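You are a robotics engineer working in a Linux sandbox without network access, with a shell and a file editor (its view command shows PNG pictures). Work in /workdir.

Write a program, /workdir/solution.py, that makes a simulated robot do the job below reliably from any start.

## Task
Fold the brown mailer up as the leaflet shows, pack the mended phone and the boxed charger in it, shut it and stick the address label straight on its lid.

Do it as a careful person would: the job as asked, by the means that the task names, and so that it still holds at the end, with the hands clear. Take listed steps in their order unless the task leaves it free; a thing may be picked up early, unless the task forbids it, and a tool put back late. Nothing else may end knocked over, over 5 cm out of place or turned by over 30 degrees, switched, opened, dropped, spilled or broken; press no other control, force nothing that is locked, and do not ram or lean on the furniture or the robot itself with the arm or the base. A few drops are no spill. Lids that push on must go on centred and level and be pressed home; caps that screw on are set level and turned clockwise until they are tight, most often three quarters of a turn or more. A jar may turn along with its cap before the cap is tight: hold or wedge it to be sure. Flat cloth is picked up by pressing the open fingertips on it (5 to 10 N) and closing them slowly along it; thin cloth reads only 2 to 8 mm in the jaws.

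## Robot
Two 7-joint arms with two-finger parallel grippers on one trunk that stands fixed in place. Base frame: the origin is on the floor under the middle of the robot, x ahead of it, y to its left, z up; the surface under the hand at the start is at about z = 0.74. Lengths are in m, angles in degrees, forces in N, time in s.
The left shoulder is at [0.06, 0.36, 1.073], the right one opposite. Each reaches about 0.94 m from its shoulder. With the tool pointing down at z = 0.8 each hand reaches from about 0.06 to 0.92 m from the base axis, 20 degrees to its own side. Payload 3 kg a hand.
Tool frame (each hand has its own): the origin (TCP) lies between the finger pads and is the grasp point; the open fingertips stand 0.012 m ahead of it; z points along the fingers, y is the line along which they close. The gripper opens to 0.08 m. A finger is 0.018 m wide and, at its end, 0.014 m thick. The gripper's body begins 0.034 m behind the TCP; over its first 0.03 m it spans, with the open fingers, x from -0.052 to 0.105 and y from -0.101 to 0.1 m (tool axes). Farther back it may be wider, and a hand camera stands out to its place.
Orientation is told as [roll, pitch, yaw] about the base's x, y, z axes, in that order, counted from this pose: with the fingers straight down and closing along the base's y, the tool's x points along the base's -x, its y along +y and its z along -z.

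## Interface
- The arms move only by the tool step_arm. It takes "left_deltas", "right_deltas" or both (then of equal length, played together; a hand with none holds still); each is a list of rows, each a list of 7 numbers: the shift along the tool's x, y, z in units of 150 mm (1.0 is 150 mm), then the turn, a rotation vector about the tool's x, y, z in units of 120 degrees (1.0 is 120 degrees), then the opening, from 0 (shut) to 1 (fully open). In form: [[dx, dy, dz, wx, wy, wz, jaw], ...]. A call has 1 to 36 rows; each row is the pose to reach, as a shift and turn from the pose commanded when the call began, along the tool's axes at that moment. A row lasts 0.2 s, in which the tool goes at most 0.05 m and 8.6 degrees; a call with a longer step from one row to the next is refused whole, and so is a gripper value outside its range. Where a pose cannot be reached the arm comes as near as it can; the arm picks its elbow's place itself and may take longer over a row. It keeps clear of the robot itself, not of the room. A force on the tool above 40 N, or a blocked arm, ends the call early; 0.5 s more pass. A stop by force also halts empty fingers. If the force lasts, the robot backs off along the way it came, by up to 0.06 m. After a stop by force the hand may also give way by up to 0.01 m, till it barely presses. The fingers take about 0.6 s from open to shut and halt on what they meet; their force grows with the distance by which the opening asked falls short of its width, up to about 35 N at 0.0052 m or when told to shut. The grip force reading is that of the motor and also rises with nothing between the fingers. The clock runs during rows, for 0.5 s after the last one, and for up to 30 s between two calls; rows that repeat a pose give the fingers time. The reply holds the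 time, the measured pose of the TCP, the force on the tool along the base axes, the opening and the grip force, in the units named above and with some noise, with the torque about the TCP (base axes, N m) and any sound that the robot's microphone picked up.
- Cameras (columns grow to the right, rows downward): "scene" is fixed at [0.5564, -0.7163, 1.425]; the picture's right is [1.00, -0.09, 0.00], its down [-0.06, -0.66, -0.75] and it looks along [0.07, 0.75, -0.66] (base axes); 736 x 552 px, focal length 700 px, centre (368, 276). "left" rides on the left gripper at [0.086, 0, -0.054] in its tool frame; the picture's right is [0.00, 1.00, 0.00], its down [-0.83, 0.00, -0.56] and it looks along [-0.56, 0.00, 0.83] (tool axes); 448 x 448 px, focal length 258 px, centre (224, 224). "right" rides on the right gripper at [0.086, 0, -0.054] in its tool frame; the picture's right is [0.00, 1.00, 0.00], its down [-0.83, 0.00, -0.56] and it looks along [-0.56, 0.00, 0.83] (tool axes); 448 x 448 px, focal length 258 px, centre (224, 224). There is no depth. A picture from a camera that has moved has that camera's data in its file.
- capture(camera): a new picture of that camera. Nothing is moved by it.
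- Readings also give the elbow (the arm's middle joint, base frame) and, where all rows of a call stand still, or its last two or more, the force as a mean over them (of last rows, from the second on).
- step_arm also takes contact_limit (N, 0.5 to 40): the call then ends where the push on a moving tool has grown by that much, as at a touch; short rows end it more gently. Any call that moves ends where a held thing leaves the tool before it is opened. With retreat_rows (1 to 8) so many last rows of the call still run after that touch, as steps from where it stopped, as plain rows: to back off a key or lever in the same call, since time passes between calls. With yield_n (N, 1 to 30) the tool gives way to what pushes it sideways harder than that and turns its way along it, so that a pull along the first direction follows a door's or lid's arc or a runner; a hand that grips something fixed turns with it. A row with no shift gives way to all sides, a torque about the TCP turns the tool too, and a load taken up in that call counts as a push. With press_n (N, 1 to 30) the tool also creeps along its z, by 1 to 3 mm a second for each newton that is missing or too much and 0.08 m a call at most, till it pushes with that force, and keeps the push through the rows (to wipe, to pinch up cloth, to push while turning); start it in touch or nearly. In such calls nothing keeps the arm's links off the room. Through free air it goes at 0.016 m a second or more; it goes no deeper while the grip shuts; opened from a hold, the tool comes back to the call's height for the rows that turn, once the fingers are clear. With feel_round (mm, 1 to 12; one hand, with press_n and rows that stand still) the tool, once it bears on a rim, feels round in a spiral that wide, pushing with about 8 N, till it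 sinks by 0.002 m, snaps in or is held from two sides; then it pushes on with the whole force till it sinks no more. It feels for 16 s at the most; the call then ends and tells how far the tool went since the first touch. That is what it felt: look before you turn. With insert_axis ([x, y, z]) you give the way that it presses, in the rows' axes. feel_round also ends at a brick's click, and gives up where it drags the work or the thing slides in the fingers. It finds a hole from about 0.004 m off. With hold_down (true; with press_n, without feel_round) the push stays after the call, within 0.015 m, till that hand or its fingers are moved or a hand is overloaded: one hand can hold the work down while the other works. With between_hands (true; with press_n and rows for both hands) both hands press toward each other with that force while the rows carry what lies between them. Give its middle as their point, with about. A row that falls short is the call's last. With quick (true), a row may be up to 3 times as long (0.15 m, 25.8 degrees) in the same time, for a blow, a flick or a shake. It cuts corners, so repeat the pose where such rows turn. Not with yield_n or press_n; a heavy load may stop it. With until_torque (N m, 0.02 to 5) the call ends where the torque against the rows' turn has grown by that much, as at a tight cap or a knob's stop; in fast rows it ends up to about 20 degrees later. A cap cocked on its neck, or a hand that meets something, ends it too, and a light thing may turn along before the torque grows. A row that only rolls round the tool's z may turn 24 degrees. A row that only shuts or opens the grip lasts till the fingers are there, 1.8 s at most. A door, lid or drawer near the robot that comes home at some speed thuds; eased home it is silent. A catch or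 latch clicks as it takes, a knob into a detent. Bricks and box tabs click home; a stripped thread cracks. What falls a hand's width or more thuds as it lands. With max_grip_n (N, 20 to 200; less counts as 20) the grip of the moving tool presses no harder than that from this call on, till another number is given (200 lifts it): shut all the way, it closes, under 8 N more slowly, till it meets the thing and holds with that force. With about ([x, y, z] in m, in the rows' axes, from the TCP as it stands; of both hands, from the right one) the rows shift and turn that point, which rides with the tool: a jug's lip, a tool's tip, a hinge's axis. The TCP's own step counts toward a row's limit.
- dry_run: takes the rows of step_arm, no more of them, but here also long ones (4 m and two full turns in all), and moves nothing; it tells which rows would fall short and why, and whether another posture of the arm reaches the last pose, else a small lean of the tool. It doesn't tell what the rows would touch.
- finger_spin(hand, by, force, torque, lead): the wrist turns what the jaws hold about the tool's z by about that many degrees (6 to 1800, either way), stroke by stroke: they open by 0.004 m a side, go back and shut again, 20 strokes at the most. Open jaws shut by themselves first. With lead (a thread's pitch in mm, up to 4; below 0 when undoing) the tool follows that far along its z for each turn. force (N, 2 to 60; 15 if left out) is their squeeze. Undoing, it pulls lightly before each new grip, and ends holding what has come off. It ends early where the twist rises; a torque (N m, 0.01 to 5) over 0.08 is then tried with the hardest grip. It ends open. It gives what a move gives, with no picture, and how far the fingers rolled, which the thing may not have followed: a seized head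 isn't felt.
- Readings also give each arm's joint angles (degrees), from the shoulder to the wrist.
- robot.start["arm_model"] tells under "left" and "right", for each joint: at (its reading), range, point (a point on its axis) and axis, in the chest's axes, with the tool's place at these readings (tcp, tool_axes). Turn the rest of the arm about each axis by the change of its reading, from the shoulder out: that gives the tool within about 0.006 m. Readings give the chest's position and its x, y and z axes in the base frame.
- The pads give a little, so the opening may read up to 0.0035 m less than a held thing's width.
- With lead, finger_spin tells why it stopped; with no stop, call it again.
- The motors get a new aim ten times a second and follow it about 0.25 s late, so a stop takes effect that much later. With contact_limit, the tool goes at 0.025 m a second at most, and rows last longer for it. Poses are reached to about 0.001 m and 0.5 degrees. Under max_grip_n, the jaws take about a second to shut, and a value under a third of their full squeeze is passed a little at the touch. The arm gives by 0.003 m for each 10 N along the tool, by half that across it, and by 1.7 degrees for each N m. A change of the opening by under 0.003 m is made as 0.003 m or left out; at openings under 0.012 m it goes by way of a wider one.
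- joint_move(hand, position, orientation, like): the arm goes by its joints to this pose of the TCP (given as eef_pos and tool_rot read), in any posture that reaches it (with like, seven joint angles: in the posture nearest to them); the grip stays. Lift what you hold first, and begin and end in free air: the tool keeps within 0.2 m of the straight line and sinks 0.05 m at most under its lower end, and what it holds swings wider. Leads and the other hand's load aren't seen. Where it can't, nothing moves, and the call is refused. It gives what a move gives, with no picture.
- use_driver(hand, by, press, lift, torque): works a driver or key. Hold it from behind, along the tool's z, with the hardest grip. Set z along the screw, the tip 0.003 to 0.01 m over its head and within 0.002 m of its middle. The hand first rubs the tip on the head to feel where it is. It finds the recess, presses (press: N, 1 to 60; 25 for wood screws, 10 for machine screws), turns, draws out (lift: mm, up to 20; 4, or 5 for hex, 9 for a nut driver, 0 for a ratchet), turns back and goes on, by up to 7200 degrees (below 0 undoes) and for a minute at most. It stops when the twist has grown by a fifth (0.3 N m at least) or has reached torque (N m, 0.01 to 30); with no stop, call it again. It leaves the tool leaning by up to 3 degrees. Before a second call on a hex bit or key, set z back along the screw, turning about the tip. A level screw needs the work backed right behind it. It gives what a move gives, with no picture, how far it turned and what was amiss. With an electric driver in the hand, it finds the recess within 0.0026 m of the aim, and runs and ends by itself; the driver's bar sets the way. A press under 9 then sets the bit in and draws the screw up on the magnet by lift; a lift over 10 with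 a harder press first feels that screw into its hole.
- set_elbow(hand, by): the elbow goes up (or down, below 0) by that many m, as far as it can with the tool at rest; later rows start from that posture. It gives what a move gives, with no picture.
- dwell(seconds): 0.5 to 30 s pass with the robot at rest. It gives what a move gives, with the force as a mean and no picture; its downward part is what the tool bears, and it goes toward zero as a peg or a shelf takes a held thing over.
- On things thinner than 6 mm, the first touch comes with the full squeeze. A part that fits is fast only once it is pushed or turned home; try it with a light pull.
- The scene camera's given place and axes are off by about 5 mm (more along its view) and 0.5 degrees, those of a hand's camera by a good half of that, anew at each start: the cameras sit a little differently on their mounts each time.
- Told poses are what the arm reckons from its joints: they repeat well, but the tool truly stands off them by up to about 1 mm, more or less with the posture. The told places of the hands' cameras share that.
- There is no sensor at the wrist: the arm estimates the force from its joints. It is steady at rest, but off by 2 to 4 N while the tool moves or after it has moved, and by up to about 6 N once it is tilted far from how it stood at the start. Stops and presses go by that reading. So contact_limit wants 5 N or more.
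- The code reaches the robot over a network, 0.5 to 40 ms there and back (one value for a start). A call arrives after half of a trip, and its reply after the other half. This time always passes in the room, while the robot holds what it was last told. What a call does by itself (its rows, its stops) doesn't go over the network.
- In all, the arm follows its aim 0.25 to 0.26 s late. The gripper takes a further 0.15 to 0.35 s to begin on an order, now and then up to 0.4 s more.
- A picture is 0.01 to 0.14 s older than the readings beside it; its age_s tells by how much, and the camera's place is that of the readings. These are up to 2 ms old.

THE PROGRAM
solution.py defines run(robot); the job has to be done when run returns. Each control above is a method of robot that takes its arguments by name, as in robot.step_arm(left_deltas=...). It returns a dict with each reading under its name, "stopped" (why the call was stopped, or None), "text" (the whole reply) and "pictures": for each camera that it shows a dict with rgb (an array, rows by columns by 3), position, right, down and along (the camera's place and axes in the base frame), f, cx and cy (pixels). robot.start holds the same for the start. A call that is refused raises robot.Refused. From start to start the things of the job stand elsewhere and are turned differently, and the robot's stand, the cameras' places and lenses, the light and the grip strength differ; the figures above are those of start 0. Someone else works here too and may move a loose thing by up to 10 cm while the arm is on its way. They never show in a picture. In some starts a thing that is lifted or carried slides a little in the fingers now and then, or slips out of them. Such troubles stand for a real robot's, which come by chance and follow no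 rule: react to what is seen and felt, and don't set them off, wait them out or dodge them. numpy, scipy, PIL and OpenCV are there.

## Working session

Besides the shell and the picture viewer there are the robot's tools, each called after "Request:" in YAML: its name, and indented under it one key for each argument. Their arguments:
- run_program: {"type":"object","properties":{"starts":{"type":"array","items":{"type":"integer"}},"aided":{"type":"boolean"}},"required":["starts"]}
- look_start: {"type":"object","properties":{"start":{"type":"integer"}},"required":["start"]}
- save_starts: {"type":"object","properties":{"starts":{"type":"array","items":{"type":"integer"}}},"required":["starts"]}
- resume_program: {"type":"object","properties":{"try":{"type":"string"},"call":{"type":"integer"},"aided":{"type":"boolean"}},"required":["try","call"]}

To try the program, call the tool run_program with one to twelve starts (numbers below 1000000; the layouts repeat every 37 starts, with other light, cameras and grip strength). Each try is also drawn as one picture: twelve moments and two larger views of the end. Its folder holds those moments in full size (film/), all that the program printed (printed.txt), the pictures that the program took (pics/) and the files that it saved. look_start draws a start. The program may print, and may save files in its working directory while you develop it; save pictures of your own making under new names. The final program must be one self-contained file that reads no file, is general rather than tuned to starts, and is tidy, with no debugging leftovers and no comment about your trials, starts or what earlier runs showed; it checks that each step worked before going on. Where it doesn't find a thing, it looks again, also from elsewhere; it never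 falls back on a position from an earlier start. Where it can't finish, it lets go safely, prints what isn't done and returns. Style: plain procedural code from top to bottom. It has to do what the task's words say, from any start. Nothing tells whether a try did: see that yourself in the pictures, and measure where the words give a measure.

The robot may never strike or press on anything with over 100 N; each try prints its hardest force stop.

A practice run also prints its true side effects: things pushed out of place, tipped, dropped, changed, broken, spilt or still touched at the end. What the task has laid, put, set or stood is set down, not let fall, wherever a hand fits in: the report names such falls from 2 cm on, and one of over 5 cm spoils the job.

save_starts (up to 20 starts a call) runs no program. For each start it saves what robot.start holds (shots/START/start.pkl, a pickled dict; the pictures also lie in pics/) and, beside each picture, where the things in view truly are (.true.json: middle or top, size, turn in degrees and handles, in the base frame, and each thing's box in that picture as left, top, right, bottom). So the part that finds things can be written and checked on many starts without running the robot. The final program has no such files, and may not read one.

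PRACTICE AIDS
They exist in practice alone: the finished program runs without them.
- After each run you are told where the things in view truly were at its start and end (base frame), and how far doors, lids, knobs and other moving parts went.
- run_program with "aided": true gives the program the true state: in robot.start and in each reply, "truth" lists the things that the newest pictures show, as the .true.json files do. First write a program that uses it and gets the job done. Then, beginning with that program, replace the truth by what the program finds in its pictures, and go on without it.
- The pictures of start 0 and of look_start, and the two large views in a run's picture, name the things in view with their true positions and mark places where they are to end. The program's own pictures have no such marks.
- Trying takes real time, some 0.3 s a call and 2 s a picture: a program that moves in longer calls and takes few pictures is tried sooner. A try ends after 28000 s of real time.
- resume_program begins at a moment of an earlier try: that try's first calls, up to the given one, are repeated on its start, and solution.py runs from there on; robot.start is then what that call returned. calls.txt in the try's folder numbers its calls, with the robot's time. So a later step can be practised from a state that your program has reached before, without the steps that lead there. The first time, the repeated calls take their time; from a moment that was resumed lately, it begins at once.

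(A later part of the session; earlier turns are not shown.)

```bash
cd /workdir && cat src/f_fold.py
```

```text
# ---------------------------------------------------------------- folding the tray

def pin(hand, pose, newtons=22):
    """Press the fingertips on the mailer and keep them there."""
    travel(hand, raised(pose, 6))
    touch_down(hand, 14, 8)
    hold_down(hand, newtons)
    bend.pop('base', None)
    confirm(-hand)


def pin_side(hand, side, x=128, lean=15):
    pin(hand, at(side, (x, 0, 3), 0, (lean, 0), (9, 0), 72))


def pin_wall_top(side, y=-30, lean=20):
    pin(side, at(side, (88, y, 62), -90, (lean, -90), (9, 46.5), 80), 22)


def feel_table(hand, pusher, out):
    """Bring a fingertip down just short of the table, and tell that height."""
    travel(hand, pusher(out, 8))
    floor = 8.6 - touch_down(hand, 14)
    check(abs(floor) < 3.5, 'something lies beside the mailer')
    go(hand, pusher(out, floor + 3))
    return floor


def kink(hand, pusher, length, floor, bite=3):
    """Break the crease of a flat panel by the friction of a fingertip on its free edge.

    pusher(out, z) is the hand's pose with the fingertip that far out from the crease and at that height.
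    """
    go(hand, pusher(length + 8, floor + 3), step=12)
    go(hand, pusher(length + 6, floor), step=2)
    go(hand, pusher(length - bite, floor), step=3)
    go(hand, *[pusher((length - bite) * cos(a), floor + (length - bite) * sin(a)) for a in range(6, 61, 6)])
    go(hand, pusher(length + 12, length * .8), pusher(length + 12, floor + 14), step=15)


def stand_up(hand, panel, pusher, length, run_up=9):
    floor = feel_table(hand, pusher, length + run_up)
    unsure.add(panel)
    if bend.get(panel, 0) < 18:
        kink(hand, pusher, length, floor)
    go(hand, pusher(length + 8, floor + 4),
       *[pusher(length * cos(a) + 1.5 * sin(a), floor + max(4, length * sin(a) - 14)) for a in range(18, 91, 6)], step=15)


def fold_back_ear(hand, side, camera=-90):
    """Fold a back ear flat, so that it springs back to upright."""
    def pusher(out, z):
        return at(side, (87.5 + out, 73, z), camera, finger=(0, -13 * sin(camera)))
    pin_side(-hand, -side)
    stand_up(hand, ('back ear', side), pusher, 47.5)
    go(hand, *[pusher(37 * cos(a), 3 + 37 * sin(a)) for a in range(110, 151, 10)], pusher(-45.5, 14), pusher(-47.5, 6))
    go(hand, pusher(-37, 30), pusher(-12, 60), pusher(12, 70))
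    verify({('back ear', side): 88}, 14)


def fold_first_ear():
    clear_the_way()
    hand, room['handle'], camera = plan_first_ear()
    fold_back_ear(hand, room['handle'], camera)


def fold_second_ear():
    fold_back_ear(-room['handle'], -room['handle'])


def slide_mailer():
    """Drag the mailer by its upright ear to where it is to be folded."""
    for _ in range(4):
        start = frame['pose']
        if np.linalg.norm(start[:2] - room['goal'][:2]) < 5 and abs(wrap(start[2] - room['goal'][2])) < 2.5:
            return
        clear_the_way()
        poses = [pose for pose in slide_poses(start, room['goal']) if abs(pose[2] - start[2]) < 115]
        hand = LEFT if np.mean([placed((room['handle'] * 87.5, 76, 0), pose)[1] for pose in poses]) > 0 else RIGHT
        camera = min((-90, 90), key=lambda camera: abs(outward(hand, (start[2] + poses[-1][2]) / 2 + camera) + 15))
        overlook(-hand)
        travel(hand, at(room['handle'], (87.5, 76, 16), camera, opening=40))
        jaws(hand, 0)
        check(gap(hand) > 1, 'the ear is not in the fingers')
        way = []
        for pose in poses:
            set_frame(pose)
            way.append(at(room['handle'], (87.5, 76, 18), camera))
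        go(hand, *way, raised(way[-1], -2), step=20, swing=6)
        let_go(hand, 30)
        inspect()
    raise Trouble('the mailer does not slide to its place')


def before_front_wall(out, z):
    return at(RIGHT, (30, -51.5 - out, z), 0, finger=(0, -13))


def kink_front_wall():
    pin(LEFT, at(LEFT, (38, 55, 3), 0, (22, 0), (9, 0), 80), 25)
    unsure.add('front wall')
    kink(RIGHT, before_front_wall, 58, feel_table(RIGHT, before_front_wall, 67), bite=4)
    verify({'front wall': 35}, 20)


def fold_front_wall():
    """Press the front wall over as far as it goes, so that it springs back to upright."""
    def on_wall(angle, radius, drop=0):
        return before_front_wall(radius * cos(angle) + 1.5 * sin(angle), 1.5 + radius * sin(angle) - 1.5 * cos(angle) - drop)
    pin(LEFT, at(LEFT, (44, 120, 3), 0, (22, 0), (9, 0), 80), 16)
    unsure.add('front wall')
    travel(RIGHT, on_wall(18, 70, 12))
    go(RIGHT, *[on_wall(a, 56, 10) for a in range(25, 91, 5)], *[on_wall(a, 53, (a - 95) / 15) for a in range(95, 141, 5)])
    level = aim[RIGHT][0][2]
    go(RIGHT, *[raised(on_wall(a, 53), level - on_wall(a, 53)[0][2]) for a in np.linspace(140, 160, 14)], *[STAY] * 20,
       press_n=30, hold_down=True)
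    go(RIGHT, *[on_wall(a, 50) for a in range(140, 59, -10)])
    bend.update({('front ear', side): -38 for side in NAME})
    verify({'front wall': 94}, 14)


def fold_front_ear(side):
    """Sweep a front ear round and squeeze it against the front wall, while the other hand grips that wall."""
    def finger_at(x, y, opening=80, z=27):
        return at(side, (x, y, z), 0, finger=(0, -opening / 2 - 6.5), opening=opening)
    def around(angle):
        return finger_at(87.5 + 35 * cos(angle), -56 + 35 * sin(angle), np.interp(angle, (-40, 20), (10, 56)), np.interp(angle, (-45, 20), (21, 27)))
    travel(-side, at(-side, (58, -55, 38), 0, (12, -30), opening=50))
    jaws(-side, 0)
    check(gap(-side) > 1, 'the front wall is not in the fingers')
    hold_down(-side, 20)
    bend['front wall'] = 84
    confirm(side)
    unsure.add(('front ear', side))
    travel(side, around(-85))
    go(side, *[around(a) for a in range(-75, 116, 10)], *[finger_at(73, -24, opening) for opening in (48, 40, 30, 30)])
    go(side, *[finger_at(x, opening - 52.5, opening) for x, opening in ((68, 26), (63, 21), (59, 16), (57, 12), (56, 8), *[(56, 6)] * 4)])
    go(side, *[finger_at(56, opening - 56, opening) for opening in (14, 24, 36, 50, 60, 60)], raised(finger_at(56, 4, 60), 60))
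    let_go(-side)
    verify({('front ear', side): 96}, 18)


def raise_back_wall():
    """Swing the back wall up by an ear, which is held a little open so that the camera passes the front wall."""
    side, start = LEFT if frame['pose'][1] > 0 else RIGHT, bend.get('back wall', 0)
    def holding(angle, opening=0):
        ear = turn((1, 0, 0), angle) @ turn((0, side, 0), 15)
        rotation = frame['axes'] @ ear @ turn((1, 0, 0), min(-18, 28 - angle)) @ spin(90) @ DOWN
        return world(vec(side * 87.5, 51.5, 1.5) + ear @ vec(0, 31, 36)) - 9 * rotation[:, 2], rotation, opening
    pin_side(-side, -side, 140, 22)
    travel(side, holding(start, 40))
    jaws(side, 0)
    check(gap(side) > 1, 'the ear is not in the fingers')
    unsure.add('back wall')
    go(side, *[holding(a) for a in np.linspace(start, 95, 21)], *[STAY] * 15)
    go(side, *[holding(a) for a in range(88, 47, -5)])
    let_go(side, 36)
    verify({'back wall': 50}, 9, 200)


def on_back_ear(angle, press=0):
    """The left hand's pose with its inner fingertip on the slanted edge of the left back ear, the back wall at that angle."""
    out, up = 37 - .56 * press, 45.6 - .83 * press
    point = (87.5, 51.5 + up * cos(angle) - out * sin(angle), 1.5 + up * sin(angle) + out * cos(angle))
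    return at(LEFT, point, -90, (np.interp(angle, (0, 90), (12, 28)), -90), (9, 46.5), 80)


def hold_back_wall():
    """Bear on the left back ear and follow it round till the back wall stands."""
    angle = bend['back wall']
    travel(LEFT, on_back_ear(angle, -10))
    touch_down(LEFT, 25, 5)
    offset = aim[LEFT][0][2] - on_back_ear(angle)[0][2]
    go(LEFT, *[raised(on_back_ear(a), offset) for a in np.linspace(angle, 95, 16)], press_n=15, insert_axis=downward(LEFT))
    hold_down(LEFT, 18)


def beside_box(side, x, z, lean=0):
    """Pose that pushes a side panel inward. The left hand leans forward, clear of the lid, which is upright by then."""
    if side == RIGHT:
        return at(side, (x, 0, z), 0, (lean, 0), (-9, 0), 70)
    forward = np.interp(z, (8, 28), (11, 20))
    return at(side, (x, -41, z), 0, (np.hypot(lean, forward), np.degrees(np.arctan2(-forward, lean))), (-9, 13))


def pin_opposite(side):
    if side == RIGHT:
        pin_side(LEFT, LEFT)
    else:
        pin_wall_top(RIGHT)


def fold_inner_wall(side):
    """Fold an inner wall flat on its outer wall, so that it springs back to upright."""
    def pusher(out, z, lean=0):
        return beside_box(side, 155.6 + out, z, lean)
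    pin_opposite(side)
    stand_up(side, ('inner wall', side), pusher, 56)
    go(side, *[pusher(42 * cos(a), 3 + 42 * sin(a), (a - 90) / 3.5) for a in range(100, 161, 10)], pusher(-35.6, 18, 21))
    touch_down(side, 10, 8)
    hold_down(side, 30)
    reading.update(robot.dwell(seconds=3))
    bend['wall top', side] = 10
    verify({('inner wall', side): 95}, 22)


def raise_outer_wall(side):
    def pusher(out, z):
        return beside_box(side, 91 + out, z)
    pin_opposite(side)
    stand_up(side, ('outer wall', side), pusher, 66, run_up=48)
    go(side, *[STAY] * 8)
    go(side, pusher(59, 40), pusher(84, 40), step=10)
    verify({('outer wall', side): 50}, 20)


def roll_side(side, y=-12):
    """Stand the outer wall up with one finger and turn the inner wall down over the ears with the other."""
    def clamp(x, z, lean, opening):
        return at(side, (x, y, z), -90, (lean, 0), (0, -opening / 2), opening)
    def on_inner(angle, height):
        crease = vec(np.interp(angle, (235, 270), (90, 84.5)), np.interp(angle, (235, 270), (66, 62)))
        span = vec(93, height) - crease - 35 * vec(cos(angle), sin(angle)) - 1.5 * vec(sin(angle), -cos(angle))
        return clamp(93, height, np.degrees(np.arctan2(-span[1], span[0])), np.hypot(*span))
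    travel(side, clamp(162, 62, 35, 80))
    go(side, clamp(140, 28, 35, 80), clamp(120, 36, 35, 80), clamp(93, 45, 35, 80), step=8)
    go(side, *[clamp(93, 45, 35, opening) for opening in (70, 60, 52, 52)], *[on_inner(*p) for p in np.linspace((185, 45), (230, 35), 10)])
    if side == RIGHT:
        go(LEFT, *[STAY] * 8, press_n=7, insert_axis=downward(LEFT))
        go(LEFT, (aim[LEFT][0] + frame['axes'] @ vec(0, 45.6, 37) * np.radians(5), None, None), STAY, step=1)
    go(side, *[on_inner(*p) for p in np.linspace((230, 35), (268, 27), 9)], at(side, (88, y, 27), -90, opening=7), STAY)
    jaws(side, 11)
    go(side, raised(aim[side], -7))


def press_tab_home(side):
    """Squeeze the double wall and bear down on it till its tab clicks into the slot."""
    for opening, newtons in ((11, 20), (0, 10), (10, 30)) * 3:
        go(side, *[(None, None, opening)] * 10, press_n=newtons, hold_down=True)
        if 'click' in reading['text']:
            return True
    return False


def square_front_wall():
    """Set the front wall just short of upright, where its ears let the side walls pass."""
    pin_side(LEFT, LEFT)
    travel(RIGHT, at(RIGHT, (50, -52.6, 38), 0, (12, -10), opening=40))
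    jaws(RIGHT, 0)
    let_go(RIGHT)
    bend['front wall'] = 88
    watch(RIGHT)


def lock_side(side):
    if side == RIGHT:
        square_front_wall()
        hold_back_wall()
        bend['back wall'] = 92
        confirm(RIGHT)
    else:
        pin_wall_top(RIGHT)
    unsure.update({'back wall', ('outer wall', side), ('wall top', side), ('inner wall', side)} - locked)
    roll_side(side)
    clicked = press_tab_home(side)
    let_go(side, 30)
    check(clicked, 'the tab did not click')
    fixed = {'front wall': 89, 'back wall': 89, **{(panel, side): 90 for panel in ('front ear', 'back ear', 'outer wall', 'wall top', 'inner wall')}}
    bend.update(fixed, lid=bend.get('lid', 0))
    locked.update(fixed)
    unsure.clear()
    inspect()
```

```bash
cd /workdir && cat src/c_vision.py src/d_find.py
```

```text
# ---------------------------------------------------------------- pictures

def robot_solids():
    """Rough shapes of both hands and forearms in the base frame."""
    solids = []
    for hand in NAME:
        place, rotation = measured(hand)
        parts = [block((-32, 32), (-103, 103), (-36, -100)), block((-54, 0), (-20, 20), (-40, -80))]
        for side in NAME:
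            inner = gap(hand) / 2
            parts.append(np.r_[block((-10, 10), side * (inner + vec(-1, 15)), (13, -7)),
                               block((-11, 11), side * (inner + vec(4, 26)), (-23, -36))])
        parts += [block((20, 110), (-20, 20), (-40, -100)), block((-60, 60), (-60, 90), (-100, -260))]
        solids += [part @ rotation.T + place for part in parts]
        bulk = block(*[(-70, 70)] * 3)
        solids.append(np.r_[bulk + place - 210 * rotation[:, 2], bulk + vec(*reading[NAME[hand] + '_elbow']) * 1000])
    return solids


def project(view, points, offset=None):
    """Pixels of points; offset is the camera's place on its mount, if not the known one."""
    offset = mount[view['hand']] if offset is None else offset
    seen = ((points - view['position']) @ view['axes'] - offset[:3]) @ turn(offset[3:], 1)
    return view['centre'] + view['f'] * seen[..., :2] / np.maximum(seen[..., 2:], 10)


def cover(view, outlines):
    mask = np.zeros(view['logs'].shape[:2], np.uint8)
    for pixels in outlines:
        cv2.fillConvexPoly(mask, cv2.convexHull(np.int32(pixels * 16)), 1, shift=4)
    return mask


def sample(image, pixels, outside=0):
    spots = np.float32(pixels).reshape(-1, pixels.shape[-2], 2)
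    values = [cv2.remap(image, spots[row:row + 30000], None, cv2.INTER_LINEAR, borderValue=outside)
              for row in range(0, len(spots), 30000)]
    return np.concatenate(values).reshape(pixels.shape[:-1] + image.shape[2:])


def make_view(hand, picture):
    view = dict(hand=hand, position=vec(*picture['position']) * 1000, f=picture['f'],
                centre=vec(picture['cx'], picture['cy']) - .5,
                axes=np.column_stack([picture['right'], picture['down'], picture['along']]),
                logs=np.log(cv2.GaussianBlur(np.float32(picture['rgb']), (0, 0), .8) + 6))
    solids = robot_solids()
    own = solids[:4] if hand == LEFT else solids[7:11]
    other = solids[7:] if hand == LEFT else solids[:7]
    ahead = [solid for solid in own + other if ((solid - view['position']) @ view['axes'][:, 2] > 10).any()]
    view['hidden'] = cv2.dilate(cover(view, [project(view, solid) for solid in ahead]), np.ones((13, 13), np.uint8))
    return view


def look(hand):
    return make_view(hand, robot.capture(camera=NAME[hand])['pictures'][NAME[hand]])


BROWN, GREEN, BLUE = (1, -.3, -.7), (-1, 1.3, -.3), (-.7, -.3, 1)
BRIGHT, DARK = (0, 0, 1), (-.5, 0, 0)


def tint(view, colour):
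    """How strongly each pixel has a colour. Ratios of the channels keep shadows out of it."""
    return view['logs'] @ np.float32(colour)


def edge_offsets(view, image, outlines, reach):
    """Find the picture's edges near the rim of a set of convex outlines.

    Gives for each sampled point of the rim: the two corners that it lies between, its share of the
    way, the outward normal, how far out the edge lies and how strong it is.
    """
    pixels, mask = np.concatenate(outlines), cover(view, outlines)
    points, first = [], 0
    for outline in outlines:
        hull = first + cv2.convexHull(np.float32(outline), returnPoints=False).ravel()
        for a, b in zip(hull, np.roll(hull, -1)):
            length = min(np.linalg.norm(pixels[b] - pixels[a]), 600)
            points += [(a, b, step / length) for step in np.arange(3, length - 2, 4)]
        first += len(outline)
    a, b, share = vec(*points).reshape(-1, 3).T
    a, b = a.astype(int), b.astype(int)
    along = pixels[b] - pixels[a]
    normal = along[:, ::-1] * (1, -1) / np.linalg.norm(along, axis=1, keepdims=True)
    steps = np.arange(-reach - 2, reach + 2.1, .5)
    lines = (pixels[a] + share[:, None] * along)[:, None] + steps[:, None] * normal[:, None]
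    keep = ~sample(mask, lines[:, (steps >= 2) & (steps <= 5)]).any(1) & ~sample(view['hidden'], lines, 1).any(1)
    profile = sample(image, lines)[keep]
    drop = (profile[:, :-6] + profile[:, 1:-5] + profile[:, 2:-4] - profile[:, 4:-2] - profile[:, 5:-1] - profile[:, 6:]) / 3
    best = np.argmax(drop[:, 1:-1] * (1 - .5 * (steps[4:-4] / reach) ** 2), 1) + 1
    before, peak, after = (drop[np.arange(len(best)), best + shift] for shift in (-1, 0, 1))
    offset = steps[best + 3] + np.clip(.25 * (after - before) / np.maximum(2 * peak - before - after, 1e-6), -.5, .5)
    return a[keep], b[keep], share[keep], normal[keep], offset, peak


def fit(views, colour, outlines_of, guess, spread, reaches=(10, 7, 5, 3, 3, 3)):
    """Adjust a model's values till its outline lies on the edges of the things of that colour.

    outlines_of(values) gives the outlines in each view. Tells the values and the share of the rim that was found.
    """
    values, images = vec(*guess), [tint(view, colour) for view in views]
    for reach in reaches:
        outlines = outlines_of(values)
        nudged = [outlines_of(values + nudge) for nudge in np.eye(len(values)) * .05]
        slopes, offsets, strengths = [], [], []
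        for index, view in enumerate(views):
            a, b, share, normal, offset, strength = edge_offsets(view, images[index], outlines[index], reach)
            moves = (np.stack([np.concatenate(other[index]) for other in nudged]) - np.concatenate(outlines[index])) / .05
            slopes.append(((moves[:, a] + share[:, None] * (moves[:, b] - moves[:, a])) * normal).sum(2).T)
            offsets.append(offset)
            strengths.append(strength)
        slopes, offsets, strengths = map(np.concatenate, (slopes, offsets, strengths))
        if len(offsets) < 12:
            return values, 0.
        trust, step = np.clip(strengths / .05 - .5, 0, 1), np.zeros(len(values))
        for _ in range(6):
            weights = .25 * trust / (1 + ((offsets - slopes @ step) / (reach / 4)) ** 2) ** 2
            step = np.linalg.solve(slopes.T * weights @ slopes + np.diag(1 / vec(*spread) ** 2),
                                   slopes.T @ (weights * offsets) + (guess - values) / vec(*spread) ** 2)
        values += step
    return values, np.mean((trust > .3) & (abs(offsets - slopes @ step) < 1.5))


def search(views, marks, around, span, step, yaws):
    """The pose near a place at which a thing's marks show best, and how well they show.

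    Each mark is (points of the thing, colour, weight). Points that no view shows count as nothing.
    """
    layers = []
    for points, colour, weight in marks:
        images = [tint(view, colour) for view in views]
        layers.append([np.dstack([np.clip(image - np.percentile(image[view['hidden'] == 0], 35), 0, .5), image * 0 + 1])
                       * np.float32(1 - view['hidden'])[..., None] for view, image in zip(views, images)])
    for _ in range(2):
        places = block(*[middle + np.arange(-(reach // step), reach // step + 1) * step for middle, reach in zip(around, span)], [0])
        scores = np.zeros((len(yaws), len(places)))
        for (points, _, weight), images in zip(marks, layers):
            for index, yaw in enumerate(yaws):
                spots = places[:, None] + placed(points, (0, 0, yaw))
                sums = sum(sample(image, project(view, spots)) for view, image in zip(views, images))
                scores[index] += weight * (sums[..., 0] / np.maximum(sums[..., 1], 1)).mean(1)
        yaw, place = np.unravel_index(scores.argmax(), scores.shape)
        pose = vec(*places[place, :2], yaws[yaw])
        around, span, step = pose, (1.5 * step, 1.5 * step), step / 4
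        yaws = pose[2] + (yaws[1] - yaws[0]) * np.linspace(-1, 1, 9)
    return pose, scores.max()


def best_cover(views, colour, solids_of, values, expected):
    """Of some values of a model, the one at which its solids cover the colour in the views best."""
    scores = -abs(values - expected) / 20
    for view in views:
        def covered(value):
            return cover(view, [project(view, solid) for solid in solids_of(value)])
        image, clear, mask = tint(view, colour), view['hidden'] == 0, covered(expected)
        ring = cv2.dilate(mask, np.ones((31, 31), np.uint8)) - mask
        if (mask * clear).any() and (ring * clear).any():
            inside, outside = np.percentile(image[clear & (mask > 0)], 35), np.median(image[clear & (ring > 0)])
            image = np.clip(image - (inside + outside) / 2, -.1, .1) * clear
            scores += [(image * covered(value)).sum() for value in values]
    return float(values[scores.argmax()])


# ---------------------------------------------------------------- finding things

PHONE = dict(name='phone', size=(49, 116, 17), colour=GREEN, least=.2,
             marks=[(border(42, 106, 17), GREEN, 1), (border(84, 150), GREEN, -.5), (border(84, 150), BLUE, -1)])
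CHARGER = dict(name='charger', size=(52, 74, 19), colour=BLUE, least=.52,
               marks=[(patch((-21, 21), (20, 33), 19), BLUE, 1), (patch((-21, 21), (-32, 10), 19), BLUE, .7),
                      (border(44, 66, 19), BRIGHT, .4), (border(80, 102), BLUE, -1), (border(80, 102), BRIGHT, -.3)])
LABEL = dict(name='label', size=(58, 76, 0), colour=BRIGHT, least=.72,
             marks=[(border(52, 70), BRIGHT, 1), (patch((-50, 50), (46, 96), 0, 20), DARK, .5),
                    (block((-50, -36, 36, 50), (2, 15, 30), [0]), DARK, .5)], floor=75)
STUCK_LABEL = dict(name='label', size=(58, 76, 0), colour=BRIGHT, least=.3, floor=62,
                   marks=[(border(52, 70), BRIGHT, 1), (border(68, 86), BROWN, 1), (border(52, 70), BROWN, -1)])
MAT = dict(name='mat', least=.1, marks=[(border(158, 278, 12, 25), BLUE, 1), (border(194, 314, 0, 25), BLUE, -1)])
BENCH = (600, 0), (290, 540)


def body(thing, pose):
    width, length, height = thing['size']
    return placed(block((-width / 2, width / 2), (-length / 2, length / 2), vec(0, height) + thing.get('floor', 0)), pose)


def find(views, thing, around, span):
    """Pose of a thing that lies within a span of a place, or None."""
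    marks = [(points + (0, 0, thing.get('floor', 0)), colour, weight) for points, colour, weight in thing['marks']]
    pose, score = search(views, marks, around, span, 8, np.arange(0, 360, 15))
    if score < thing['least']:
        return None
    if 'size' not in thing:
        return pose
    return fit(views, thing['colour'], lambda values: [[project(view, body(thing, values))] for view in views],
               pose, (4, 4, 4), (4, 3, 3))[0]


def search_mailer(views, around, span, yaws):
    rng = np.random.default_rng(0)
    corners = [solid[rng.integers(len(solid), size=(int(np.ptp(solid, axis=0).sum() / 14), 3))] for solid in mailer_solids(bend)]
    points = np.concatenate(corners).mean(1)
    return search(views, [(points, BROWN, 1)], around, span, 16, yaws)[0]


def calibrate(views):
    """Find the flat mailer and, from the several views of it, how the cameras sit on their mounts."""
    def outlines(values):
        solids = [placed(solid, values) for solid in mailer_solids(bend)]
        return [[project(view, solid, values[3:9] if view['hand'] == LEFT else values[9:]) for solid in solids] for view in views]
    values, found = fit(views, BROWN, outlines, np.r_[frame['pose'], np.zeros(12)], [30, 30, 10] + [3, 3, 3, .35, .35, .35] * 2)
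    if found > .7:
        set_frame(values[:3])
        mount.update({LEFT: values[3:9], RIGHT: values[9:]})
    return found > .7


def fit_mailer(views, pose, angles):
    """The share of the mailer's rim that the views show, its pose and the angles of its panels."""
    loose = [panel for panel in angles if panel not in locked]
    def outlines(values):
        solids = [placed(solid, values) for solid in mailer_solids({**angles, **dict(zip(loose, values[3:]))})]
        return [[project(view, solid) for solid in solids] for view in views]
    values, found = fit(views, BROWN, outlines, [*pose, *map(angles.get, loose)], [10, 10, 5] + [5] * len(loose))
    return found, values[:3], {**angles, **dict(zip(loose, values[3:]))}


def search_bend(views, pose, angles, panel):
    def solids(angle):
        return [placed(solid, pose) for solid in mailer_solids({**angles, panel: angle})]
    lowest = -110 if panel == 'lid' else -45 if panel[0] == 'front ear' else 0
    return best_cover(views, BROWN, solids, np.arange(lowest, 131, 5), angles.get(panel, 0))


def measure_mailer(views):
    """Bring the mailer's frame and angles up to date. Tells whether the views showed it well."""
    def starting_from(pose, angles):
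        if unsure:
            pose = fit_mailer(views, pose, angles)[1]
            for panel in filter(unsure.__contains__, PANELS):
                angles = {**angles, panel: search_bend(views, pose, angles, panel)}
        return fit_mailer(views, pose, angles)
    pose = frame['pose']
    results = [starting_from(pose, bend)]
    if results[0][0] < .7:
        results.append(starting_from(search_mailer(views, pose, (128, 128), pose[2] + np.arange(-50, 51, 10)), bend))
        if 'back wall' in bend and 'back wall' not in locked:
            results += [starting_from(pose, {**bend, 'base': tipped, 'back wall': tipped}) for tipped in (20, 30, 40, 50)]
    found, pose, angles = max(results, key=lambda result: result[0])
    if found > .55:
        set_frame(pose)
        bend.update(angles)
        unsure.clear()
    return found > .55


# ---------------------------------------------------------------- room on the table

CELL, CORNER = 4, vec(200, -640)
GRID = np.dstack(np.meshgrid(CORNER[0] + CELL * np.arange(210), CORNER[1] + CELL * np.arange(320), [TABLE], indexing='ij'))


def shade(solids):
    """The cells of the table under some convex solids."""
    mask = np.zeros(GRID.shape[:2], np.uint8)
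    for solid in solids:
        cv2.fillConvexPoly(mask, cv2.convexHull(np.int32((solid[:, 1::-1] - CORNER[::-1]) / CELL * 16)), 1, shift=4)
    return mask


def distance_from(mask):
    """For each cell, how far it lies outside of the masked ones."""
    return CELL * (cv2.distanceTransform(1 - mask, cv2.DIST_L2, 5) - cv2.distanceTransform(mask, cv2.DIST_L2, 5))


def crowding(distances, points, places, yaw, margin):
    """For each place of a thing, how badly its points intrude on the margin round obstacles."""
    spots = np.asarray(places, float)[:, None, :2] + placed(points, (0, 0, yaw))[:, :2]
    return (np.maximum(margin - sample(distances, (spots - CORNER)[..., ::-1] / CELL, -99), 0) ** 2).sum(1)


def map_table(views, mat):
    """Note the table's front edge, and the cells taken by the mat, the feeder and the stands at the back."""
    feeder = placed(block((-62, 62), (-18, 106), (0, 75)), places_of['label'])
    low = [] if mat is None else [placed(block((-85, 85), (-145, 145), (0, 14)), mat)]
    known = [feeder, *low, *[body(thing, places_of[thing['name']]) for thing in (PHONE, CHARGER, LABEL)]]
    known += [placed(solid, frame['pose']) for solid in mailer_solids(bend)]
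    lines = seen = rim = 0
    for view in views:
        pixels = project(view, GRID)
        unclear = view['hidden'] | cv2.dilate(cover(view, [project(view, solid) for solid in known]), np.ones((13, 13), np.uint8))
        clear = sample(unclear, pixels, 1) == 0
        sharp = abs(cv2.GaussianBlur(view['logs'], (0, 0), 1) - cv2.GaussianBlur(view['logs'], (0, 0), 2.5)).max(2)
        lines += clear * cv2.dilate(np.uint8(sample(sharp, pixels) > .03), np.ones((3, 3), np.uint8))
        seen += clear
        brown = sample(tint(view, BROWN), pixels)
        rim += (clear * np.clip(2 * brown - np.roll(brown, 3, 0) - np.roll(brown, -3, 0), -.2, .2)).sum(1)
    edge = rim[:100].argmax()
    lines[:edge + 80] = 0
    _, labels, stats, _ = cv2.connectedComponentsWithStats(np.uint8(lines > seen / 2))
    stands = np.uint8((labels > 0) & (stats[:, 2:4].max(1) > 10)[labels])
    room.update(edge=GRID[edge, 0, 0] - 6, tall=np.maximum.accumulate(stands) | shade([feeder]), low=shade(low))


def rims(*rectangles):
    """Points on the rims of rectangles (left, right, front, back)."""
    return np.concatenate([border(x1 - x0, y1 - y0, 0, 20) + ((x0 + x1) / 2, (y0 + y1) / 2, 0) for x0, x1, y0, y1 in rectangles])


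# what the flat mailer and the hands sweep while it is folded: near the table, and below the feeder's top
LOW_SWEEP = [(-242, 242, -56, 56), (-140, 140, -145, -56), (-172, 172, 56, 107), (-128, 128, 107, 190), (-75, 75, 190, 252)]
HIGH_SWEEP = [(-264, 264, -160, 120), (264, 344, -20, 20), (-344, -264, -75, -35), (-215, 215, 120, 205)]
PIVOT = vec(0, 45, 0)


def plan_work_pose():
    """Where the mailer, with its front to the robot, has room to be folded and is within easy reach."""
    floor, tall = distance_from(room['low'] | room['tall']), distance_from(room['tall'])
    places, options = block(np.arange(490, 700, 5), np.arange(-160, 161, 5)), []
    for yaw in range(-106, -73, 4):
        support = places[:, 0] + placed([(30, -138, 0)], (0, 0, yaw))[0, 0] - room['edge']
        costs = (crowding(floor, rims(*LOW_SWEEP), places, yaw, 20) + crowding(tall, rims(*HIGH_SWEEP), places, yaw, 20)
                 + 30 * np.minimum(support, 0) ** 2 + (yaw + 90) ** 2 + (places[:, 0] - 490) / 2 + (places[:, 1] + 20) ** 2 / 100)
        options.append((costs.min(), *places[costs.argmin()], yaw))
    return vec(*min(options)[1:])


def first_ear_sweep(side, camera):
    """Where the hands come down to fold a back ear: near the table, and below the feeder's top."""
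    reach = sorted((73 + 110 * sin(camera), 73 - 55 * sin(camera)))
    return [rims(*rectangles) * (side, 1, 1) for rectangles in (
        [(130, 175, 60, 86), (-245, -120, -48, 48)],
        [(-50, 260, 40, 106), (30, 180, *reach), (-245, -160, -22, 22), (-170, -90, -104, 104)])]


def overreach(hand, places):
    """How far places lie outside of the ring that a hand reaches with ease."""
    return np.maximum(abs(np.hypot(places[..., 0] - 60, places[..., 1] + 360 * hand) - 550) - 200, 0)


def plan_first_ear():
    """The hand, the back ear and the bearing of the hand's camera that suit the mailer as it lies."""
    floor, tall = distance_from(room['low'] | room['tall']), distance_from(room['tall'])
    place, yaw, options = [frame['pose']], frame['pose'][2], []
    for hand, side, camera in itertools.product(NAME, NAME, (-90, 90)):
        low, high = first_ear_sweep(side, camera)
        ear, pinned = world((side * 150, 73, 0)), world((-side * 128, 0, 0))
        cost = crowding(floor, low, place, yaw, 8)[0] + crowding(tall, high, place, yaw, 12)[0]
        cost += 30 * sum(min(point[0] - room['edge'] - margin, 0) ** 2 for point, margin in ((ear, 5), (pinned, 33 * abs(sin(yaw - 90)))))
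        cost += max(150 - hand * (pinned[1] - ear[1]), 0) ** 2 / 50 + abs(outward(hand, yaw + camera) + 30)
        cost += overreach(hand, ear) ** 2 + overreach(-hand, pinned) ** 2
        options.append((cost + 10 * (hand == LEFT), hand, side, camera))
    return min(options)[1:]


def slide_poses(start, goal):
    """Poses of the mailer on its way: first shifted, then turned about its middle."""
    begin, end, swing = placed(PIVOT, start), placed(PIVOT, goal), wrap(goal[2] - start[2])
    middle = end - vec(min(abs(swing) / 4, 15), 0, 0)
    way = [(begin + share * (middle - begin), start[2]) for share in np.linspace(0, 1, 5)]
    way += [(middle, start[2] + share * swing) for share in np.linspace(0, 1, 2 + int(abs(swing) / 10))[1:]] + [(end, start[2] + swing)]
    return [vec(*(pivot - spin(yaw) @ PIVOT)[:2], yaw) for pivot, yaw in way]


def grip_bearing(yaw):
    """Bearing of the left hand's camera when it holds a thing across its width."""
    return wrap(yaw - 45, 180) + 135


def needed_cells():
    """The cells that must be clear of loose things for the mailer to be brought to its place and folded."""
    solids = [placed(solid, pose) for pose in slide_poses(frame['pose'], room['goal']) for solid in mailer_solids({})]
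    solids += [placed(rims(rectangle), room['goal']) for rectangle in LOW_SWEEP]
    return shade(solids + [placed(block(plan_first_ear()[1] * vec(130, 175), (60, 86), [0]), frame['pose'])])


def from_finished_box():
    return distance_from(shade([placed(block((-110, 110), (-55, 170), [0]), room['goal'])]))


HAND = rims((-52, 104, -20, 20), (-28, 28, -100, 100))
FINGERS = rims((-9, 9, -48, 48))


def in_the_way(thing, margin):
    """Whether a thing lies where the mailer is moved or folded, or too near the finished box to be taken."""
    (width, length, _), pose = thing['size'], places_of[thing['name']]
    return (crowding(distance_from(needed_cells()), border(width, length), [pose], pose[2], margin)
            + crowding(from_finished_box(), HAND, [pose], grip_bearing(pose[2]), margin - 10))[0] > 0


def plan_parking(thing):
    """A pose of the thing that is out of the way and where the left hand can take it again."""
    (width, length, _), pose = thing['size'], places_of[thing['name']]
    others = [body(other, places_of[other['name']]) for other in (PHONE, CHARGER) if other is not thing]
    taken = np.maximum.accumulate(room['low'], 1) | room['tall'] | shade(others)
    around, beside = distance_from(needed_cells()), distance_from(taken)
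    above = np.minimum(distance_from(room['tall']), from_finished_box())
    outline, places, options = border(length, width, 0, 20), block(np.arange(330, 900, 6), np.arange(0, 460, 6)), []
    for bearing in range(50, 225, 10):
        swing = bearing - grip_bearing(pose[2])
        front = places[:, 0] + placed(outline, (0, 0, bearing))[:, 0].min() - room['edge']
        costs = (crowding(around, outline, places, bearing, 14) + 10 * crowding(around, outline, places, bearing, 4)
                 + 20 * crowding(beside, np.r_[outline, FINGERS], places, bearing, 6)
                 + crowding(above, HAND, places, bearing, 2) + 20 * np.minimum(front - 10, 0) ** 2 + overreach(LEFT, places) ** 2
                 + np.linalg.norm(places - pose[:2], axis=1) / 20 + abs(swing) / 20 - np.minimum(places[:, 1], 300) / 8)
        options.append((costs.min(), *places[costs.argmin()], pose[2] + swing))
    return vec(*min(options)[1:])
```

```bash
cd /workdir && cat src/e_look.py src/h_run.py
```

```text
# ---------------------------------------------------------------- looking

def point_camera(hand, eye, target, bearing, height=160):
    """Bring a hand's camera to the eye, with the target above the open fingers; bearing: of the camera from the hand."""
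    along = (target - eye) / np.linalg.norm(target - eye)
    right = np.cross(along, vec(cos(bearing), sin(bearing), 0))
    right /= np.linalg.norm(right)
    rotation = np.column_stack([np.cross(right, along), right, along]) @ turn((0, 1, 0), 20)
    travel(hand, (eye - rotation @ vec(86, 0, -54), rotation, 80), height)


def overlook(hand, ahead=0, out=0):
    point_camera(hand, vec(590 + ahead, -(385 + out) * hand, 1190), vec(590 + ahead, -(305 + out) * hand, TABLE), -90 * hand, 240)


def overview(*shift):
    for hand in innermost_first():
        overlook(hand, *shift)
    return [look(hand) for hand in NAME]


def locate(*things):
    """Search the whole table for things, and give the views that were taken."""
    views = overview(-50, 110)
    for shift in ((0, 0), (110, -50), (60, 60)):
        views += overview(*shift)
        found = {thing['name']: find(views, thing, *BENCH) for thing in things}
        places_of.update({name: pose for name, pose in found.items() if pose is not None})
        things = [thing for thing in things if found[thing['name']] is None]
        if not things:
            return views
    raise Trouble(f'the {things[0]["name"]} is nowhere to be seen')


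def watch(hand, height=160, eye=(-90, 215, 340), target=(-15, 95, 20), bearing=-122):
    """Turn a hand's camera on the mailer from the hand's own side."""
    middle, side = world((0, 30, 0)), vec(1, -hand, 1)
    point_camera(hand, middle + side * eye, middle + side * target, hand * bearing, height)


def inspect(height=160):
    """Take both hands off the mailer and measure it."""
    for hand in NAME:
        rise(hand, height)
    for hand in innermost_first():
        watch(hand, height)
    if not measure_mailer([look(hand) for hand in NAME]):
        check(measure_mailer(overview()), 'the mailer is not seen')
        for hand in NAME:
            watch(hand)
        measure_mailer([look(hand) for hand in NAME])


def verify(expected, within=15, height=160):
    """Check that panels have come to rest at about these angles."""
    bend.update(expected)
    unsure.update(expected)
    inspect(height)
    for panel, angle in expected.items():
        check(abs(bend[panel] - angle) < within, f'{panel} rests at {bend[panel]:.0f} degrees')


def confirm(hand):
    """Check with a watching hand that the mailer still lies where it did."""
    before = frame['pose']
    measure_mailer([look(hand)])
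    moved = abs(frame['pose'] - before)
    check(np.all(moved < (8, 8, 5)), 'the mailer has moved')
    if moved.max() < 3:
        set_frame((before + frame['pose']) / 2)


def survey():
    """Find all things, calibrate the cameras on the flat mailer, and choose where to fold it."""
    mount.update({hand: np.zeros(6) for hand in NAME})
    views = overview()
    set_frame(search_mailer(views, (600, 0), (260, 360), np.arange(0, 360, 10)))
    set_frame(fit_mailer(views, frame['pose'], {})[1])
    for hand in NAME:
        watch(hand, eye=(-110, 130, 320), target=(0, 90, 0), bearing=-175)
        views.append(look(hand))
        watch(hand)
        views.append(look(hand))
    check(calibrate(views), 'the flat mailer is not seen')
    wide = locate(PHONE, CHARGER, LABEL)
    map_table(views[2:] + wide, find(wide, MAT, *BENCH))
    room['goal'] = plan_work_pose()


# ---------------------------------------------------------------- the phone and the charger

def holding_thing(thing, pose, bite, lift=0, opening=0):
    """The left hand's pose when its fingertips reach that far down the sides of a thing."""
    return vec(*pose[:2], TABLE + thing['size'][2] - bite + 12 + lift), spin(grip_bearing(pose[2]) - 180) @ DOWN, opening


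def check_hold(thing):
    check(abs(gap(LEFT) - thing['size'][0]) < 4, f'the {thing["name"]} is not in the fingers')


def take(thing, bite):
    """Look at a thing from close by, and lift it across its width with the left hand."""
    name, opening = thing['name'], thing['size'][0] + 15
    for _ in range(4):
        expected = places_of[name]
        travel(LEFT, holding_thing(thing, expected, bite, 70, 80), 200)
        pose = find([look(LEFT)], thing, expected, (40, 40))
        if pose is None:
            locate(thing)
            continue
        places_of[name] = pose
        if np.linalg.norm(pose[:2] - expected[:2]) < 12 and abs(wrap(pose[2] - expected[2], 180)) < 10:
            break
    else:
        raise Trouble(f'the {name} is not where it seemed to be')
    pose = vec(*pose[:2], expected[2] + wrap(pose[2] - expected[2], 180))
    rotation = spin(pose[2] - expected[2]) @ aim[LEFT][1]
    grip = holding_thing(thing, pose, bite)[0], rotation, opening
    go(LEFT, raised(grip, 45), raised(grip, 22), STAY, STAY, step=20)
    check(not go(LEFT, grip, step=4, contact_limit=10), f'a finger met something beside the {name}')
    jaws(LEFT, 0)
    check_hold(thing)
    go(LEFT, raised(aim[LEFT], 30), step=15)
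    check_hold(thing)


def lower(thing, drop):
    """Lower the held thing by about that much till it rests. Tells how much sooner it did."""
    check_hold(thing)
    floor = aim[LEFT][0][2] - drop
    if not go(LEFT, raised(aim[LEFT], 14 - drop), step=4, contact_limit=10):
        touch_down(LEFT, 22, 5)
    check_hold(thing)
    return aim[LEFT][0][2] - floor


def release(opening):
    jaws(LEFT, opening)
    go(LEFT, raised(aim[LEFT], 100), step=15)


def park(thing):
    """Move a thing out of the mailer's way."""
    take(thing, 9)
    to = plan_parking(thing)
    place, rotation, _ = holding_thing(thing, to, 9, 30)
    middle = (aim[LEFT][0] + place) / 2
    go(LEFT, (middle, None, 0), (middle, rotation, 0), (place, rotation, 0), STAY, step=20)
    places_of[thing['name']] = to
    lower(thing, 30)
    release(thing['size'][0] + 12)


def clear_the_way(margin=-3):
    """Park the things that lie within a margin of the room that the mailer needs."""
    things = [thing for thing in (PHONE, CHARGER) if in_the_way(thing, margin)]
    if things:
        overlook(RIGHT)
        for thing in things:
            park(thing)
        locate(PHONE, CHARGER)
        inspect()


def slide_in_fingers(thing, bite):
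    """How far the held thing lies off the middle of the fingers, along its length."""
    (width, length, height), (place, rotation) = thing['size'], measured(LEFT)
    solid = block((-length / 2, length / 2), (-width / 2, width / 2), 12 - bite + vec(0, height))
    return best_cover([look(LEFT)], thing['colour'], lambda by: [place + (solid + (by, 0, 0)) @ rotation.T], np.arange(-24, 25), 0)


def lies_in_box(thing, camera, floor):
    travel(LEFT, at(LEFT, (0, 0, 190), camera, opening=80), 200)
    pose = find([look(LEFT)], {**thing, 'floor': floor, 'least': thing['least'] * .7}, frame['pose'], (32, 32))
    return pose is not None and np.all(abs(local(body(thing, pose))[:, :2]) < (82, 51))


def pack(thing, camera, bite, floor, opening):
    """Carry a thing low over the table to the box and set it down on what lies that high in it."""
    name = thing['name']
    def holding(x, y, z, slid=0):
        return at(LEFT, (x, y, z + thing['size'][2] - bite), camera, finger=(slid, 0))
    def note_place(x):
        places_of[name] = vec(*world((-x, 0, 0))[:2], frame['pose'][2] + 90 + camera)
    overlook(RIGHT)
    if np.linalg.norm(places_of[name][:2] - frame['pose'][:2]) > 60 or not lies_in_box(thing, camera, floor):
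        take(thing, bite)
        beside = holding(215, -8, 30)
        go(LEFT, (beside[0], None, 0), beside, step=25)
        note_place(215)
        check_hold(thing)
        slid = slide_in_fingers(thing, bite)
        check(abs(slid) < 12, f'the {name} has slid in the fingers')
        confirm(RIGHT)
        note_place(0)
        way = [holding(185, -8, 74, slid), holding(0, -8, 74, slid), holding(0, 0, 74, slid)]
        go(LEFT, *way, STAY, step=25)
        if lower(thing, 74 - floor) > 25:
            go(LEFT, *way[::-1], beside, step=25)
            note_place(215)
            raise Trouble(f'the {name} does not go into the box')
        release(opening)
        check(lies_in_box(thing, camera, floor), f'the {name} does not lie in the box')
    inspect(240)


# ---------------------------------------------------------------- the job

def withdraw():
    """Set down or let go of whatever the hands hold, and lift them gently off the work."""
    for hand in (RIGHT, LEFT):
        aim[hand] = (*measured(hand), aim[hand][2])
        try:
            if aim[hand][2] == 0 and gap(hand) > 40:
                go(hand, raised(aim[hand], TABLE + 18 - aim[hand][0][2]), step=5, contact_limit=5)
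            if aim[hand][2] < gap(hand) - 1:
                jaws(hand, min(80, gap(hand) + 15))
            go(hand, raised(aim[hand], 45), step=4)
            rise(hand, 200)
        except Trouble as trouble:
            print(f'The {NAME[hand]} hand did not come clear: {trouble}')


def achieve(what, step, *arguments):
    """Do a step, and do it again from a fresh look if it goes wrong."""
    for attempt in range(4):
        try:
            if attempt and room:
                inspect(240)
            return step(*arguments)
        except Trouble as trouble:
            print(f'Could not {what}: {trouble}')
            withdraw()
    raise Trouble(what)


def run(the_robot):
    global robot
    robot = the_robot
    reading.update(robot.start)
    for hand in NAME:
        aim[hand] = (*measured(hand), min(80, gap(hand)))
    steps = [('find the things', survey),
             ('make room', clear_the_way, 10),
             ('fold the first back ear', fold_first_ear),
             ('slide the mailer to its place', slide_mailer),
             ('fold the second back ear', fold_second_ear),
             ('lift the front wall', kink_front_wall),
             ('fold the front wall', fold_front_wall),
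             ('fold the right front ear', fold_front_ear, RIGHT),
             ('fold the left front ear', fold_front_ear, LEFT),
             ('raise the back wall', raise_back_wall)]
    for side in (RIGHT, LEFT):
        steps += [(f'fold the {NAME[side]} inner wall', fold_inner_wall, side),
                  (f'raise the {NAME[side]} outer wall', raise_outer_wall, side),
                  (f'lock the {NAME[side]} side', lock_side, side)]
    steps += [('fold the left wing', fold_wing, LEFT),
              ('fold the right wing', fold_wing, RIGHT),
              ('crease the tuck flap', bend_lid_back),
              ('pack the charger', pack, CHARGER, -90, 7, 3, 66),
              ('pack the phone', pack, PHONE, 0, 8, 22, 56),
              ('stand the lid up', stand_lid_up),
              ('shut the lid', shut_lid),
              ('stick the label on', stick_label),
              ('press the label down', press_label)]
    for index, step in enumerate(steps):
        try:
            achieve(*step)
        except Trouble:
            print('Not done:', ', '.join(what for what, *_ in steps[index:]))
            return
    print('The mailer is folded, packed, shut and labelled.')
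```

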